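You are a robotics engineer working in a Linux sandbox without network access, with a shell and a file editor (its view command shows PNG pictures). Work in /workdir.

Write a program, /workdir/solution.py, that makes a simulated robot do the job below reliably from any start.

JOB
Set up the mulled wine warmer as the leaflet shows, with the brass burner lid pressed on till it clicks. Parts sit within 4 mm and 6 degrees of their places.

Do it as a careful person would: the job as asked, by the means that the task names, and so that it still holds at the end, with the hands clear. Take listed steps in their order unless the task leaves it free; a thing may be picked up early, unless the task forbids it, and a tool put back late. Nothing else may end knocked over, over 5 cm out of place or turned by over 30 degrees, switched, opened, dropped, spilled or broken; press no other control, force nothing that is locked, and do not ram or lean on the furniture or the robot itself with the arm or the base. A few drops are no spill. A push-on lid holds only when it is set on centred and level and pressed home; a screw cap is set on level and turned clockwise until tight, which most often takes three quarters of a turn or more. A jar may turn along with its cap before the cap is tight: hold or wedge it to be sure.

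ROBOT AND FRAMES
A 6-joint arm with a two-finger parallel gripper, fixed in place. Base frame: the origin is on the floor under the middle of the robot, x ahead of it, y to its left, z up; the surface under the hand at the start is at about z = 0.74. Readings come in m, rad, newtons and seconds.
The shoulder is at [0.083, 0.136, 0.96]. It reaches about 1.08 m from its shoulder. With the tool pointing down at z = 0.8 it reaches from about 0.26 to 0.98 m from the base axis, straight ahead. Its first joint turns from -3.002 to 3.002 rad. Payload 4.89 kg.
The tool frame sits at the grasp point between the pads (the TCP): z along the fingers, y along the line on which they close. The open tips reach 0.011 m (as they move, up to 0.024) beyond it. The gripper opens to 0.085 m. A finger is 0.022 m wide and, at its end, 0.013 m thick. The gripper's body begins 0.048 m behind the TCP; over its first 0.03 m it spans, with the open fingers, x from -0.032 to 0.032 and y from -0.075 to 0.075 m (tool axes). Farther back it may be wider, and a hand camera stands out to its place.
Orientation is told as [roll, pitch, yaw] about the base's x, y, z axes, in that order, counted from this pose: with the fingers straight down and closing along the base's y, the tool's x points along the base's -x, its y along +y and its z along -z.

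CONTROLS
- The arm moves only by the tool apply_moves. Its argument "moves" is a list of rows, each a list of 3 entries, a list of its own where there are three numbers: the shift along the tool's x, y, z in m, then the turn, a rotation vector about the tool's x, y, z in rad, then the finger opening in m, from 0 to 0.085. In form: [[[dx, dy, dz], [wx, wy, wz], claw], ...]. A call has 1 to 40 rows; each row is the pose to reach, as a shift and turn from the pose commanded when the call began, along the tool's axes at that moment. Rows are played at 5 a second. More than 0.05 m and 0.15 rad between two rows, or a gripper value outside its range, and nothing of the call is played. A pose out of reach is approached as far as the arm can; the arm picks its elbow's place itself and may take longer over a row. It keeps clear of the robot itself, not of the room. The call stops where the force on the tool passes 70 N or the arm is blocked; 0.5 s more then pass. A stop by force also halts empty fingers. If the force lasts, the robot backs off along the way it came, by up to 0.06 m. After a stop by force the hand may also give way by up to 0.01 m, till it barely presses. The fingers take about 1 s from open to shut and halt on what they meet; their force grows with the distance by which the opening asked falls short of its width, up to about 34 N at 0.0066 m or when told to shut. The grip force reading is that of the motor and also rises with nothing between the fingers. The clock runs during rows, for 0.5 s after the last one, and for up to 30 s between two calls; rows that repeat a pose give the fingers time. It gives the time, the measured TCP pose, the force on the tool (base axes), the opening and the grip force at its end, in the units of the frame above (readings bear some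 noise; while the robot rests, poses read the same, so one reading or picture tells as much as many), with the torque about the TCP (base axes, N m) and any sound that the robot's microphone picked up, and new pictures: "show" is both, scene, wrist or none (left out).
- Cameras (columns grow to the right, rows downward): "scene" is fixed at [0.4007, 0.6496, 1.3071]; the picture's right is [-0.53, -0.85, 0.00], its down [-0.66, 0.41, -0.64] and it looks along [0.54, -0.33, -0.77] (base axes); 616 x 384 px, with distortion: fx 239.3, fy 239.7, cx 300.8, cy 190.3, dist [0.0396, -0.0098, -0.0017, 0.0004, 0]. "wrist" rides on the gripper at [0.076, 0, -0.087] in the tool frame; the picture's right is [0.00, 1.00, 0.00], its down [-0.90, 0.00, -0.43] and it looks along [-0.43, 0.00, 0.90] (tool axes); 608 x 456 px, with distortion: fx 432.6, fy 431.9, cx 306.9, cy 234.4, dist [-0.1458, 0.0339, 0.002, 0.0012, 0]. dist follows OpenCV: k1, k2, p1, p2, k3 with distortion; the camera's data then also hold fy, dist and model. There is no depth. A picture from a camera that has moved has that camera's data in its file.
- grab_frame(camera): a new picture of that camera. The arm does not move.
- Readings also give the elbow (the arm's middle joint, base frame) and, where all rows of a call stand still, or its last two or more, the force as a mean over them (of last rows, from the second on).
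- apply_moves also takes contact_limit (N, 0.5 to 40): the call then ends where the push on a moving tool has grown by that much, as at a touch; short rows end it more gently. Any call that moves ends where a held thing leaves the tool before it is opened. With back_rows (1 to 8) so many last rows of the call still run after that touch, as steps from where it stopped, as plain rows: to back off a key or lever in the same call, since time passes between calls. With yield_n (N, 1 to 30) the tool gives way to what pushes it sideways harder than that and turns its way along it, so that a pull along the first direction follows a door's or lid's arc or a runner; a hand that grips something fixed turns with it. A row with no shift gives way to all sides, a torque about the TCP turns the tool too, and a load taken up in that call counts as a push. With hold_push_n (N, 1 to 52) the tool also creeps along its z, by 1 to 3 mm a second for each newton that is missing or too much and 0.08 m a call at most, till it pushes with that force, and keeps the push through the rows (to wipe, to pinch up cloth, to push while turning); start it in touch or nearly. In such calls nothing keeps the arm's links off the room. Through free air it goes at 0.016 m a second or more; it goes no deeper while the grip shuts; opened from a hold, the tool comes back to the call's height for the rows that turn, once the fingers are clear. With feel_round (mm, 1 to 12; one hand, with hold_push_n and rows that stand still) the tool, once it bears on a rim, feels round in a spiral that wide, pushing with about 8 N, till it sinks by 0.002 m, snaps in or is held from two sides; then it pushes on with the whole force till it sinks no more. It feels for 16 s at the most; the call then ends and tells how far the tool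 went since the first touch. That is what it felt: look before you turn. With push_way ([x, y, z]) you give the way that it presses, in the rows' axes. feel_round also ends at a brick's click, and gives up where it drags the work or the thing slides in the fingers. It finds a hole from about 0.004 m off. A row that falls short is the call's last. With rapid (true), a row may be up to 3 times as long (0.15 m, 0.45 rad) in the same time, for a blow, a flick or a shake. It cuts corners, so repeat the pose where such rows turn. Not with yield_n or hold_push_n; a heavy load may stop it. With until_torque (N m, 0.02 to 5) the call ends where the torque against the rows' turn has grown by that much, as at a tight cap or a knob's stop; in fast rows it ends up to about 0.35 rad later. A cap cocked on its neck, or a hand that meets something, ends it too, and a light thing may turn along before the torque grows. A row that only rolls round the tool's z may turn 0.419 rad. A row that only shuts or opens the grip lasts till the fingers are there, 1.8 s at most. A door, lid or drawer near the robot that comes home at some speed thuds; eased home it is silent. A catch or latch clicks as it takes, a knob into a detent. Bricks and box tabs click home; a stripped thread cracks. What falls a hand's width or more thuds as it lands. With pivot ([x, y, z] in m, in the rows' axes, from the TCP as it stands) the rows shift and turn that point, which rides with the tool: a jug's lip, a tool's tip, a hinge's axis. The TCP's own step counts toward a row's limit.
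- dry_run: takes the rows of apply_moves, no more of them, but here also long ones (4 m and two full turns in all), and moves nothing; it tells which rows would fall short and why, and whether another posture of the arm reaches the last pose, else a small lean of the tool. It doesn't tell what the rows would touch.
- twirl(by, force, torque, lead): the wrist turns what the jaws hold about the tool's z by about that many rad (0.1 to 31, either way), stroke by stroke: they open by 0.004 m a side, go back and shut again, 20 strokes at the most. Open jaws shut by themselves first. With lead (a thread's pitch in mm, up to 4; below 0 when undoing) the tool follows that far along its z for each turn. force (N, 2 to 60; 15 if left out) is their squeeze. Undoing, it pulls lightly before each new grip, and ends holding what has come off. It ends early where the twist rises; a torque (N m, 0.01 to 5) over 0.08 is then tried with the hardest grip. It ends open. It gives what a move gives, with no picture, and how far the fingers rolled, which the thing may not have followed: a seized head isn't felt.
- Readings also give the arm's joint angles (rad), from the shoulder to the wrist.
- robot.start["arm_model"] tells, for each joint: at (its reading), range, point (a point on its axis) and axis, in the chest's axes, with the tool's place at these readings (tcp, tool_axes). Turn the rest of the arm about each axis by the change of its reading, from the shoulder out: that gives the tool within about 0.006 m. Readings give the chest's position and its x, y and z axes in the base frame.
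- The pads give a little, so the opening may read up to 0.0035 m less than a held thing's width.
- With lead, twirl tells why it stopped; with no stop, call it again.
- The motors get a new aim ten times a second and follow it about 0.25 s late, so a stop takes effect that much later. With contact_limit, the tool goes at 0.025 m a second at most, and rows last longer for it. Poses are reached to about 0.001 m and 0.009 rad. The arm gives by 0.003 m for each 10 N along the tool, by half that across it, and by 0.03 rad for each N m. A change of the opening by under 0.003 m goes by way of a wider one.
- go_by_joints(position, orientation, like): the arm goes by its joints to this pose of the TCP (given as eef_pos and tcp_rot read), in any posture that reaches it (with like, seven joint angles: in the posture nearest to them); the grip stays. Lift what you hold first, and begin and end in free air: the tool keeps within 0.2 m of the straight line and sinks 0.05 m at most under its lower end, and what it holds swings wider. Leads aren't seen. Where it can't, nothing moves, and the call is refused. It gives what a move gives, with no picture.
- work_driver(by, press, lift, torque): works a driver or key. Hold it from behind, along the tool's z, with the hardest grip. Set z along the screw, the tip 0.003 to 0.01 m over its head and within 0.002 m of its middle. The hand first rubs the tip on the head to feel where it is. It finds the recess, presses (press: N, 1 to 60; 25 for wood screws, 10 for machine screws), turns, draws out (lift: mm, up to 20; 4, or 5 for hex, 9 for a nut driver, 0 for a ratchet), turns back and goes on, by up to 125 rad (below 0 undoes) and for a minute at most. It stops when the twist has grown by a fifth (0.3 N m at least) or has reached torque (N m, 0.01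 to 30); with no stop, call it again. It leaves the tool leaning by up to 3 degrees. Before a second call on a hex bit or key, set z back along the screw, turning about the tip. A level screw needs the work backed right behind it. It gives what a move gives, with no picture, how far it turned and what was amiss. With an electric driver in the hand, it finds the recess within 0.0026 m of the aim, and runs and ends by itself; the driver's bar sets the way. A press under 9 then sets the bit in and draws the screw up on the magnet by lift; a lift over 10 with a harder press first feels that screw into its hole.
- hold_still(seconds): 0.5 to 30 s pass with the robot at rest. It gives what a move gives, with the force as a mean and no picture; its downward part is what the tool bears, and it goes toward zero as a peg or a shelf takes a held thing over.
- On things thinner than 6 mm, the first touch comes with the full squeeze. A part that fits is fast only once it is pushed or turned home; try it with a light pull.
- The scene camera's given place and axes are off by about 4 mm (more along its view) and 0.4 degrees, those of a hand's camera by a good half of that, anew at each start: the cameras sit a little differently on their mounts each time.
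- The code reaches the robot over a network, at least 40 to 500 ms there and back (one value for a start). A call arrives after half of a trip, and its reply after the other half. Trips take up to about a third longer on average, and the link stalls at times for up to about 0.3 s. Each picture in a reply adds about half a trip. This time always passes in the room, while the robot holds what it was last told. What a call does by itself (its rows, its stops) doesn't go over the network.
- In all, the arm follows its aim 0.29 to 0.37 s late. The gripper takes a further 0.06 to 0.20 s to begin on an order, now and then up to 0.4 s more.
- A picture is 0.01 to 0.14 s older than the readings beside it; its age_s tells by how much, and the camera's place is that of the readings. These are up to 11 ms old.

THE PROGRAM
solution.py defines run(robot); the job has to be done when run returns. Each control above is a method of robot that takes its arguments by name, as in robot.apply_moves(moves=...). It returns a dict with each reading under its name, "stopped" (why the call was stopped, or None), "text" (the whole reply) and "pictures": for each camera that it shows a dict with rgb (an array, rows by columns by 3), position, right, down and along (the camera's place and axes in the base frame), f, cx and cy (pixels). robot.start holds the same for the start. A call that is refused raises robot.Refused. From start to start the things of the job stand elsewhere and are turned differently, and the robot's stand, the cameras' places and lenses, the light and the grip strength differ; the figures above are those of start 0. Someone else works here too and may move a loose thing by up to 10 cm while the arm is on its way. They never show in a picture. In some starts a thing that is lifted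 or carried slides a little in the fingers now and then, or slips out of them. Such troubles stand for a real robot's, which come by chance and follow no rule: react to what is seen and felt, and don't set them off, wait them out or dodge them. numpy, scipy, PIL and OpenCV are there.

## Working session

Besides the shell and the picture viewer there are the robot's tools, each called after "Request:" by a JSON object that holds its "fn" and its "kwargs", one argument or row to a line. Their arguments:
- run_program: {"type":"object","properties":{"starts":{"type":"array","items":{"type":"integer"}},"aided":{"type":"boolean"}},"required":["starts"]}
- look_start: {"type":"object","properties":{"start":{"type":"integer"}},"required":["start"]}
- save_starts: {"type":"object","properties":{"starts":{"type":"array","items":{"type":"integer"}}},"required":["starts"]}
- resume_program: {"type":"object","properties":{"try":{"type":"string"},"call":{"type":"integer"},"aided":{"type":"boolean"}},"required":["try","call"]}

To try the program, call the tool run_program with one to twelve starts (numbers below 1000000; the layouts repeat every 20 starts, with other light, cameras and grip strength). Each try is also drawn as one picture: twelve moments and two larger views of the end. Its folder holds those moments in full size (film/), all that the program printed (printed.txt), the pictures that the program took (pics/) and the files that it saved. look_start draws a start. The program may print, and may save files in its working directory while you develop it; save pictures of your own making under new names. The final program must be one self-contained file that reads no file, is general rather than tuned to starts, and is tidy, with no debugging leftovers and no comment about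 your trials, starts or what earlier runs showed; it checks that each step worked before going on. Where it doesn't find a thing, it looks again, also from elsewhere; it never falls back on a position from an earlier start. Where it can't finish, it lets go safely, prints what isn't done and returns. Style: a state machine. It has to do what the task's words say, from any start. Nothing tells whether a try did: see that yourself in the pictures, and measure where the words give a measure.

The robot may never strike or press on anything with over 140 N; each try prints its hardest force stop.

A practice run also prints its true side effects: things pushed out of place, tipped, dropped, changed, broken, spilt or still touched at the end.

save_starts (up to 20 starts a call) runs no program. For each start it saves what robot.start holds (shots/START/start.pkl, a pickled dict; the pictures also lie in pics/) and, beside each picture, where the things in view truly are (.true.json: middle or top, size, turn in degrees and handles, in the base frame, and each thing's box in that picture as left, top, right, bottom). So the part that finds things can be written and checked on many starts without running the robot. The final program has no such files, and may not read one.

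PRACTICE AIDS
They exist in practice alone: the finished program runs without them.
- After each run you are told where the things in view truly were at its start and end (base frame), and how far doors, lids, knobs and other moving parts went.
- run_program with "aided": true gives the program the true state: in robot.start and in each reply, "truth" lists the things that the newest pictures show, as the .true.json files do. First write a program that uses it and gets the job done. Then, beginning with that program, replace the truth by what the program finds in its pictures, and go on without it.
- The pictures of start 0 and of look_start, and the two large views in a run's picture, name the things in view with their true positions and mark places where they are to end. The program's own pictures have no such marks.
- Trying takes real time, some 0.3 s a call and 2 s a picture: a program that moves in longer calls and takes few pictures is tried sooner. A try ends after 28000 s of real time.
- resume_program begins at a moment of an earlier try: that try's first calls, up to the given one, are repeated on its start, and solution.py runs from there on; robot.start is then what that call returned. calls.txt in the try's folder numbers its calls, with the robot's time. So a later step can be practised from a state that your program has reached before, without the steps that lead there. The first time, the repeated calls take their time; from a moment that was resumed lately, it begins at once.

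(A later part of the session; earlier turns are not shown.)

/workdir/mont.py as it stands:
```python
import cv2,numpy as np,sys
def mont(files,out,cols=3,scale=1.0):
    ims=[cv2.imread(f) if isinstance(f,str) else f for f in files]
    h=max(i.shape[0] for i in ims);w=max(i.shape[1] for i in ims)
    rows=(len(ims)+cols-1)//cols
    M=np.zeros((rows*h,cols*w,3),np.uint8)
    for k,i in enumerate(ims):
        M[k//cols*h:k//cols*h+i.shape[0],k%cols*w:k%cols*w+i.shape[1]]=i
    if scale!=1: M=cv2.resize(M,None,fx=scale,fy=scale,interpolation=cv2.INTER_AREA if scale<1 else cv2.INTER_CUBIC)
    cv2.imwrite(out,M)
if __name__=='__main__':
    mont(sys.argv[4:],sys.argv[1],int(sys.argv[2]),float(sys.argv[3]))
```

View /tmp/a.png

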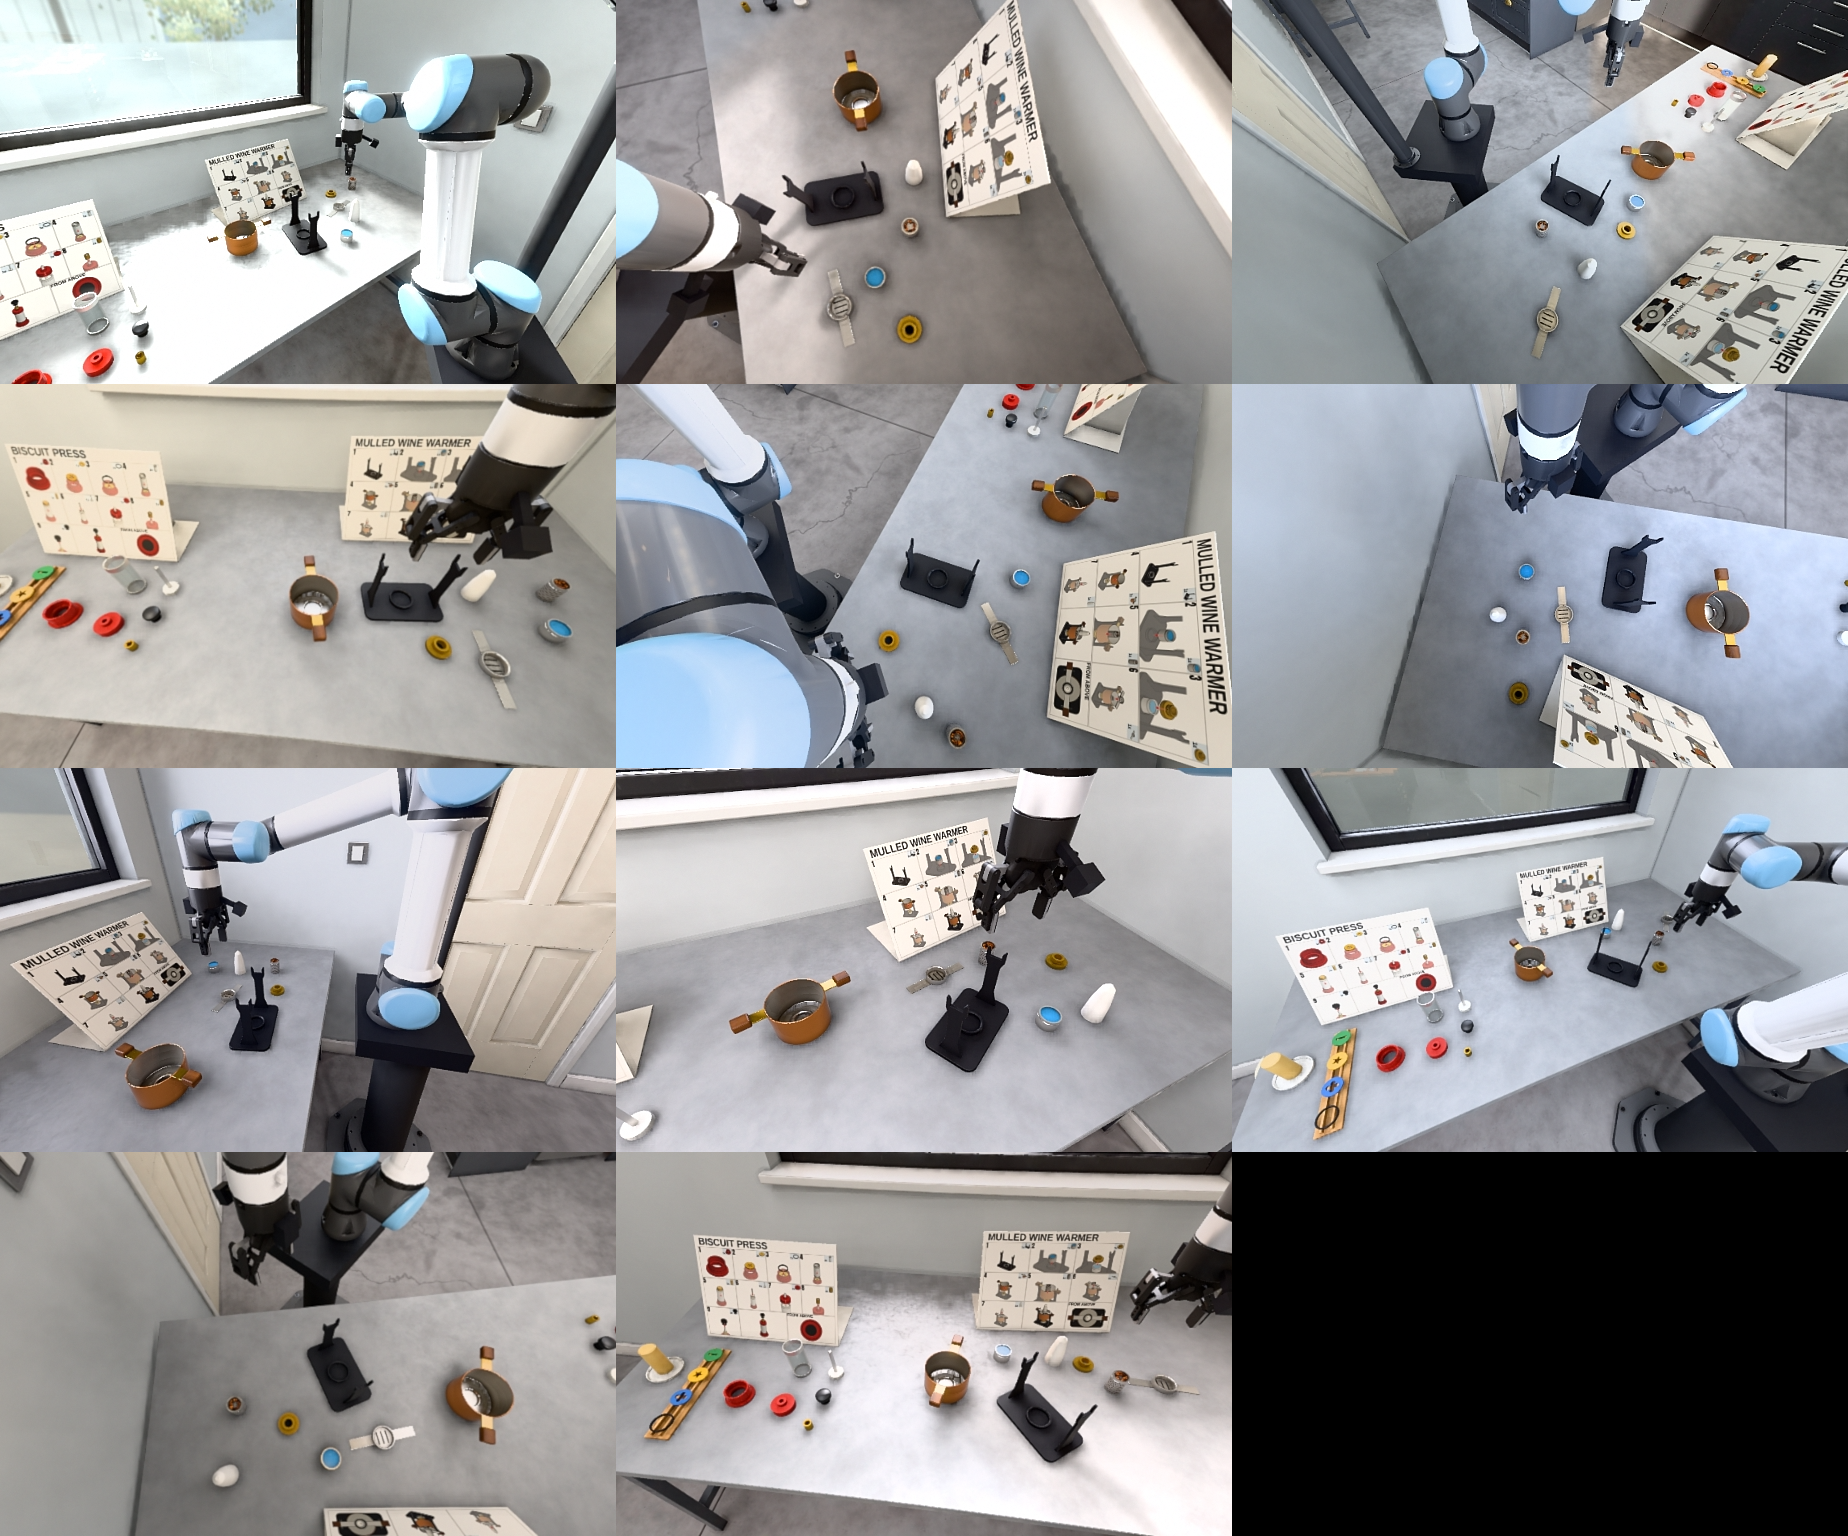

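Request:
{"fn": "look_start", "kwargs": {
  "start": 4
}}

```text
time: 0.0
eef_pos: [0.4554, -0.4581, 1.0637]
tcp_rot: [0.0, 0.0, 0.0]
ft_force: [0.1, -0.2, -0.5]
ft_torque: [0.04, 0.01, 0.01]
opening: 0.0851
grip_force: 0.1
joint angles: [-1.082, 0.246, 0.0, 1.494, 1.74, 1.571, -1.082]
elbow: [0.1165, -0.0857, 1.3707]
chest position: [0.0002, 0.0001, 0.96]
chest axes: [[1.0, 0.0004, 0.0], [-0.0004, 1.0, 0.0], [0.0, 0.0, 1.0]]
pictures: runs/002_start4/pics/000_scene.png, runs/002_start4/pics/000_wrist.png
```

```bash
cd /workdir; python3 mont.py /tmp/a.png 2 1.5 runs/002_start4/pics/000_scene.png runs/002_start4/pics/000_wrist.png
```

```text
(no output)
```

View /tmp/a.png

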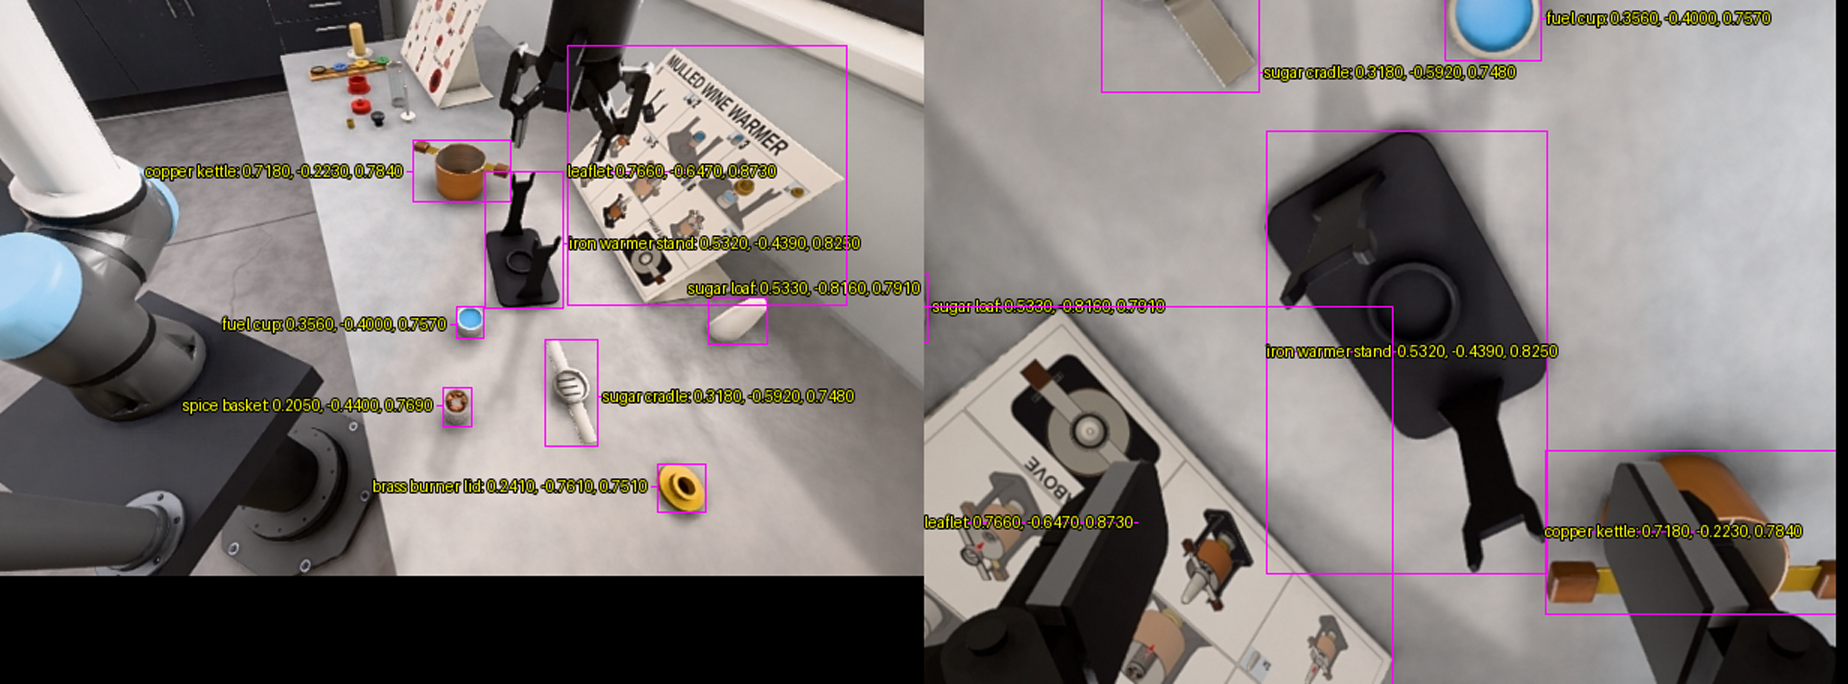

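```bash
cd /workdir; cat > devlib.py <<'E'
import numpy as np, cv2, pickle, json
from scipy.spatial.transform import Rotation as Rot
R0=np.diag([-1.,1.,-1.])
def rot_of(rpy): return Rot.from_euler('xyz',rpy).as_matrix()@R0
def rpy_of(R): return Rot.from_matrix(R@R0.T).as_euler('xyz')
CAM_P=np.array([0.076,0,-0.087]); a_=np.arctan2(.429,.9033)
CAM_R=np.array([[0,1,0],[-np.cos(a_),0,-np.sin(a_)],[-np.sin(a_),0,np.cos(a_)]]).T
class Arm:
    def __init__(s,robot):
        s.r=robot; s.last=robot.start; s.claw=min(0.085,robot.start['opening']); s.n=0; s.log=[]
    @property
    def p(s): return np.array(s.last['eef_pos'])
    @property
    def R(s): return rot_of(s.last['tcp_rot'])
    def rows(s,p,R,claw,step=0.045,ang=0.14):
        d=s.R.T@(np.array(p)-s.p); w=Rot.from_matrix(s.R.T@R).as_rotvec()
        n=max(1,int(np.ceil(max(np.linalg.norm(d)/step,np.linalg.norm(w)/ang))))
        return [[list(map(float,d*k/n)),list(map(float,w*k/n)),float(claw)] for k in range(1,n+1)]
    def go(s,p,R=None,claw=None,step=0.045,ang=0.14,hold=0,**kw):
        R=s.R if R is None else R
        if claw is not None: s.claw=claw
        while True:
            rows=s.rows(p,R,s.claw,step,ang); rows+= [rows[-1]]*hold
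            if len(rows)<=40: break
            s.last=s.r.apply_moves(moves=rows[:30])
        s.last=s.r.apply_moves(moves=rows,**kw)
        if s.last['stopped']: print('STOP',s.last['stopped'])
        return s.last
    def snap(s,name,cam='wrist'):
        o=s.r.grab_frame(camera=cam)
        pic=o['pictures'][cam]
        pickle.dump(dict(pic=pic,p=s.p,R=s.R,truth=o.get('truth'),opening=s.last['opening']),open(f'snap_{name}.pkl','wb'))
        cv2.imwrite(f'snap_{name}.png',pic['rgb'][:,:,::-1])
        return o
def look_pose(eye,target,down_hint):
    al=np.array(target,float)-eye; al/=np.linalg.norm(al)
    dn=np.array(down_hint,float); dn-=al*(dn@al); dn/=np.linalg.norm(dn)
    Rc=np.array([np.cross(dn,al),dn,al]).T
    R=Rc@CAM_R.T
    return np.array(eye)-R@CAM_P,R
E
cat > ex1.py <<'E'
def run(robot):
    a=Arm(robot)
    print(robot.start.get('truth'))
    n=np.array([-np.cos(.5),0,np.sin(.5)])
    c=np.array([0.86,0.17,0.87])
    a.go(a.p+[0,0,0.1])
    p,R=look_pose(c+[-0.30,0,0.25],c+[0,0,0.03],[0,0,1])
    print(p,rpy_of(R))
    a.go(p,R); print(a.last['text'])
    o=a.snap('l0'); print(o.get('truth')); print(o.keys())
    a.snap('s0','scene')
E
cat devlib.py ex1.py > solution.py
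```

```text
(no output)
```

Request:
{"fn": "run_program", "kwargs": {
  "starts": [0],
  "aided": true
}}

```text
start 0: the program ran to its end; ended at 3 s after 4 calls; force stops 0; side effects: none; picture: runs/003_start0/film.png
truly, at the start (base frame, m): iron warmer stand middle [0.527, 0.148, 0.825], turned 91.0 degrees; fuel cup middle [0.633, -0.074, 0.757], turned 119.0 degrees; copper kettle middle [0.571, 0.544, 0.784], turned 140.0 degrees; spice basket middle [0.543, 0.0, 0.769], turned 68.0 degrees; sugar cradle middle [0.69, -0.226, 0.748], turned -43.0 degrees; sugar loaf middle [0.713, 0.119, 0.791], turned -86.0 degrees; brass burner lid middle [0.399, 0.03, 0.751], turned 148.0 degrees
truly, at the end (base frame, m): iron warmer stand middle [0.527, 0.148, 0.825], turned 91.0 degrees; fuel cup middle [0.633, -0.074, 0.757], turned 119.0 degrees; copper kettle middle [0.571, 0.544, 0.784], turned 140.0 degrees; spice basket middle [0.543, 0.0, 0.769], turned 68.0 degrees; sugar cradle middle [0.69, -0.226, 0.748], turned -43.0 degrees; sugar loaf middle [0.713, 0.119, 0.791], turned -86.0 degrees; brass burner lid middle [0.399, 0.03, 0.751], turned 148.0 degrees; leaflet middle [0.946, 0.175, 0.873], turned -81.0 degrees
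7], 'size': [0.048, 0.048, 0.034], 'yaw': 119.0, 'tilt': 0, 'foot_top_z': [0.74, 0.774]}, {'name': 'copper kettle', 'centre': [0.571, 0.544, 0.784], 'size': [0.24, 0.12, 0.089], 'yaw': 140.0, 'tilt': 0, 'foot_top_z': [0.74, 0.829]}, {'name': 'spice basket', 'centre': [0.543, 0.0, 0.769], 'size': [0.04, 0.04, 0.058], 'yaw': 68.0, 'tilt': 0, 'foot_top_z': [0.74, 0.798]}, {'name': 'sugar cradle', 'centre': [0.69, -0.226, 0.748], 'size': [0.171, 0.055, 0.017], 'yaw': -43.0, 'tilt': 0, 'foot_top_z': [0.74, 0.757]}, {'name': 'sugar loaf', 'centre': [0.713, 0.119, 0.791], 'size': [0.046, 0.046, 0.102], 'yaw': -86.0, 'tilt': 0, 'foot_top_z': [0.74, 0.842]}, {'name': 'brass burner lid', 'centre': [0.399, 0.03, 0.751], 'size': [0.055, 0.055, 0.022], 'yaw': 148.0, 'tilt': 0, 'foot_top_z': [0.74, 0.762]}]
[0.66819162 0.17       1.07950835] [ 0.         -0.49466013  0.        ]
time: 3.1
eef_pos: [0.6672, 0.1712, 1.0806]
tcp_rot: [-0.002, -0.487, -0.003]
ft_force: [-0.1, 0.3, -0.4]
ft_torque: [0.02, -0.05, -0.01]
opening: 0.0852
grip_force: 0.0
joint angles: [0.077, 0.115, 0.0, 1.805, 2.405, 1.611, 0.07]
elbow: [0.109, 0.0114, 1.3831]
joints allow a turn about the tool's z of: [2.967, -2.967]
chest position: [0.0001, 0.0, 0.9599]
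chest axes: [[1.0, 0.0, 0.0], [0.0, 1.0, 0.0], [0.0, 0.0, 1.0]]
[{'name': 'iron warmer stand', 'centre': [0.527, 0.148, 0.825], 'size': [0.2, 0.12, 0.17], 'yaw': 91.0, 'tilt': 0, 'foot_top_z': [0.74, 0.91]}, {'name': 'fuel cup', 'centre': [0.633, -0.074, 0.757], 'size': [0.048, 0.048, 0.034], 'yaw': 119.0, 'tilt': 0, 'foot_top_z': [0.74, 0.774]}, {'name': 'copper kettle', 'centre': [0.571, 0.544, 0.784], 'size': [0.24, 0.12, 0.089], 'yaw': 140.0, 'tilt': 0, 'foot_top_z': [0.74, 0.829]}, {'name': 'spice basket', 'centre': [0.543, 0.0, 0.769], 'size': [0.04, 0.04, 0.058], 'yaw': 68.0, 'tilt': 0, 'foot_top_z': [0.74, 0.798]}, {'name': 'sugar cradle', 'centre': [0.69, -0.226, 0.748], 'size': [0.171, 0.055, 0.017], 'yaw': -43.0, 'tilt': 0, 'foot_top_z': [0.74, 0.757]}, {'name': 'sugar loaf', 'centre': [0.713, 0.119, 0.791], 'size': [0.046, 0.046, 0.102], 'yaw': -86.0, 'tilt': 0, 'foot_top_z': [0.74, 0.842]}, {'name': 'brass burner lid', 'centre': [0.399, 0.03, 0.751], 'size': [0.055, 0.055, 0.022], 'yaw': 148.0, 'tilt': 0, 'foot_top_z': [0.74, 0.762]}, {'name': 'leaflet', 'centre': [0.946, 0.175, 0.873], 'size': [0.42, 0.193, 0.265], 'yaw': -81.0, 'tilt': 0, 'foot_top_z': [0.74, 1.005]}]
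dict_keys(['stopped', 'text', 'taken', 'truth', 'pictures'])
```

```bash
cd /workdir; find runs/003_start0 -type f | head -40; cat runs/003_start0/calls.txt; python3 -c "
import cv2,glob
i=cv2.imread(glob.glob('runs/003_start0/**/snap_l0.png',recursive=True)[0]);cv2.imwrite('/tmp/a.png',cv2.resize(i[::-1,::-1],None,fx=2,fy=2,interpolation=cv2.INTER_CUBIC))"
```

```text
runs/003_start0/film/01_0s.png
runs/003_start0/film/11_3s.png
runs/003_start0/film/07_3s.png
runs/003_start0/film/10_3s.png
runs/003_start0/film/06_3s.png
runs/003_start0/film/05_3s.png
runs/003_start0/film/02_0s.png
runs/003_start0/film/09_3s.png
runs/003_start0/film/00_0s.png
runs/003_start0/film/03_3s.png
runs/003_start0/film/08_3s.png
runs/003_start0/film/04_3s.png
runs/003_start0/calls.txt
runs/003_start0/snap_s0.pkl
runs/003_start0/solution.py
runs/003_start0/snap_l0.png
runs/003_start0/snap_s0.png
runs/003_start0/snap_l0.pkl
runs/003_start0/printed.txt
runs/003_start0/pics/000_scene.png
runs/003_start0/pics/000_wrist.json
runs/003_start0/pics/000_scene.json
runs/003_start0/pics/000_wrist.png
runs/003_start0/pics/003_wrist.png
runs/003_start0/pics/003_wrist.json
runs/003_start0/pics/004_scene.json
runs/003_start0/pics/004_scene.png
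runs/003_start0/film.png
1 1.4 s apply_moves
2 3.1 s apply_moves
3 3.1 s grab_frame
4 3.3 s grab_frame
```

View /tmp/a.png

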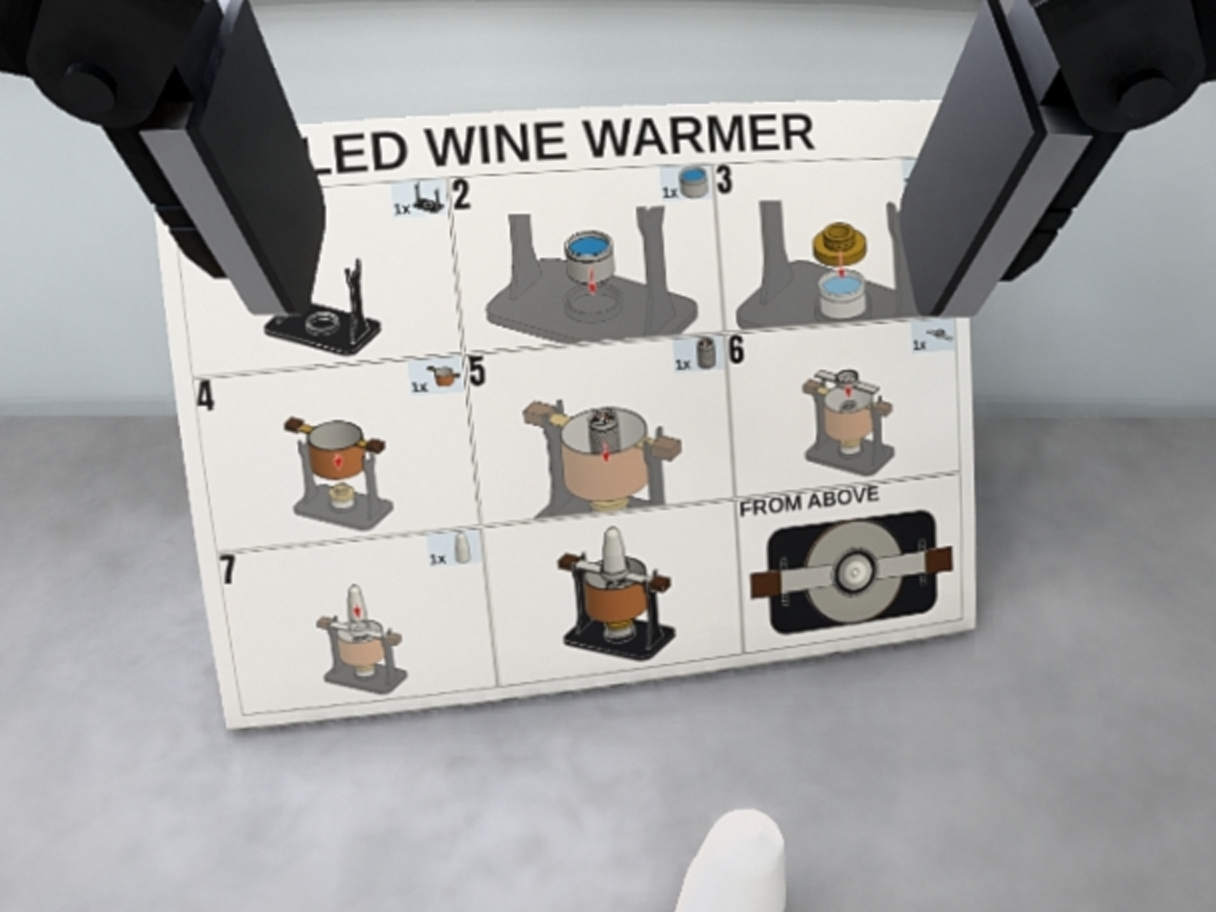

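```bash
cd /workdir; cat > ex2.py <<'E'
def run(robot):
    a=Arm(robot)
    T={t['name']:t for t in robot.start['truth']}
    def view(name,c,az,el,d):
        az=np.radians(az);el=np.radians(el)
        u=np.array([np.cos(az)*np.cos(el),np.sin(az)*np.cos(el),-np.sin(el)])
        h=np.array([np.cos(az),np.sin(az),1.0])
        p,R=look_pose(np.array(c)-u*d,c,h)
        a.go(p,R,hold=2); a.snap(name)
    def up(): a.go([a.p[0],a.p[1],1.06])
    c=np.array([0.885,0.165,0.83])
    view('l1',c+[0.02,-0.12,0],9,45,0.2)
    view('l2',c+[0,0,0],9,45,0.2)
    view('l3',c+[0.05,-0.08,0.09],9,45,0.2)
    a.go([0.6,0.1,1.1],R0)
    for nm,key,az in (('lid','brass burner lid',60),('basket','spice basket',70),('cup','fuel cup',30),('cradle','sugar cradle',47)):
        c=np.array(T[key]['centre'])
        a.go([c[0],c[1]-0.05,1.0],rot_of([0,0,np.radians(az)]))
        view(nm+'_top',c+[0,0,0.0],az,80,0.2)
        view(nm+'_mid',c+[0,0,0.01],az,55,0.16)
        view(nm+'_low',c+[0,0,0.015],az,28,0.2)
        up()
    a.go([0.55,0.15,1.12],R0)
    c=np.array(T['sugar loaf']['centre'])
    view('loaf_top',c,0,85,0.3)
    a.go([0.6,0.0,1.06],rot_of([0,0,1.4]))
    view('loaf_low',c+[0,0,0.02],85,28,0.24)
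    up()
    a.go([0.55,0.15,1.12],R0)
    c=np.array(T['iron warmer stand']['centre'])
    view('stand_top',c+[0.03,0,0],0,88,0.3)
    view('stand_mid',c+[0.0,0,0.02],0,50,0.3)
    up()
    a.go([0.55,0.0,1.1],rot_of([0,0,1.4]))
    view('stand_side',c+[0,0,0.02],91,40,0.36)
    view('stand_fork',c+[0,-0.08,0.07],91,35,0.2)
    a.go([0.55,0.0,1.1],rot_of([0,0,1.4]))
    a.go([0.55,0.45,1.1],rot_of([0,0,0.87]))
    c=np.array(T['copper kettle']['centre'])
    view('kettle_top',c+[0.02,0.02,0],50,88,0.28)
    view('kettle_mid',c+[0,0,0.02],50,55,0.25)
    view('kettle_low',c+[0,0,0.03],50,25,0.28)
    up()
E
cat devlib.py ex2.py > solution.py
```

```text
(no output)
```

Request:
{"fn": "run_program", "kwargs": {
  "starts": [0],
  "aided": true
}}

```text
start 0: the program ran to its end; ended at 90 s after 66 calls; force stops 0; side effects: none; picture: runs/004_start0/film.png
truly, at the start (base frame, m): iron warmer stand middle [0.527, 0.148, 0.825], turned 91.0 degrees; fuel cup middle [0.633, -0.074, 0.757], turned 119.0 degrees; copper kettle middle [0.571, 0.544, 0.784], turned 140.0 degrees; spice basket middle [0.543, 0.0, 0.769], turned 68.0 degrees; sugar cradle middle [0.69, -0.226, 0.748], turned -43.0 degrees; sugar loaf middle [0.713, 0.119, 0.791], turned -86.0 degrees; brass burner lid middle [0.399, 0.03, 0.751], turned 148.0 degrees
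truly, at the end (base frame, m): iron warmer stand middle [0.527, 0.148, 0.825], turned 91.0 degrees; fuel cup middle [0.718, -0.094, 0.757], turned 118.0 degrees; copper kettle middle [0.571, 0.544, 0.784], turned 140.0 degrees; sugar cradle middle [0.69, -0.226, 0.748], turned -43.0 degrees; sugar loaf middle [0.713, 0.119, 0.791], turned -86.0 degrees
```

```bash
cd /workdir; cat > flip.py <<'E'
import sys,cv2
from mont import mont
mont([cv2.imread(f)[::-1,::-1] for f in sys.argv[4:]],sys.argv[1],int(sys.argv[2]),float(sys.argv[3]))
E
R=runs/004_start0; python3 flip.py /tmp/a.png 2 1.5 $R/snap_l{1,2,3}.png $R/snap_loaf_low.png;  python3 flip.py /tmp/b.png 3 1 $R/snap_{lid,basket,cup,cradle}_{top,mid,low}.png; python3 flip.py /tmp/c.png 3 1 $R/snap_stand_{top,mid,side,fork}.png $R/snap_kettle_{top,mid,low}.png $R/snap_loaf_top.png
```

```text
(no output)
```

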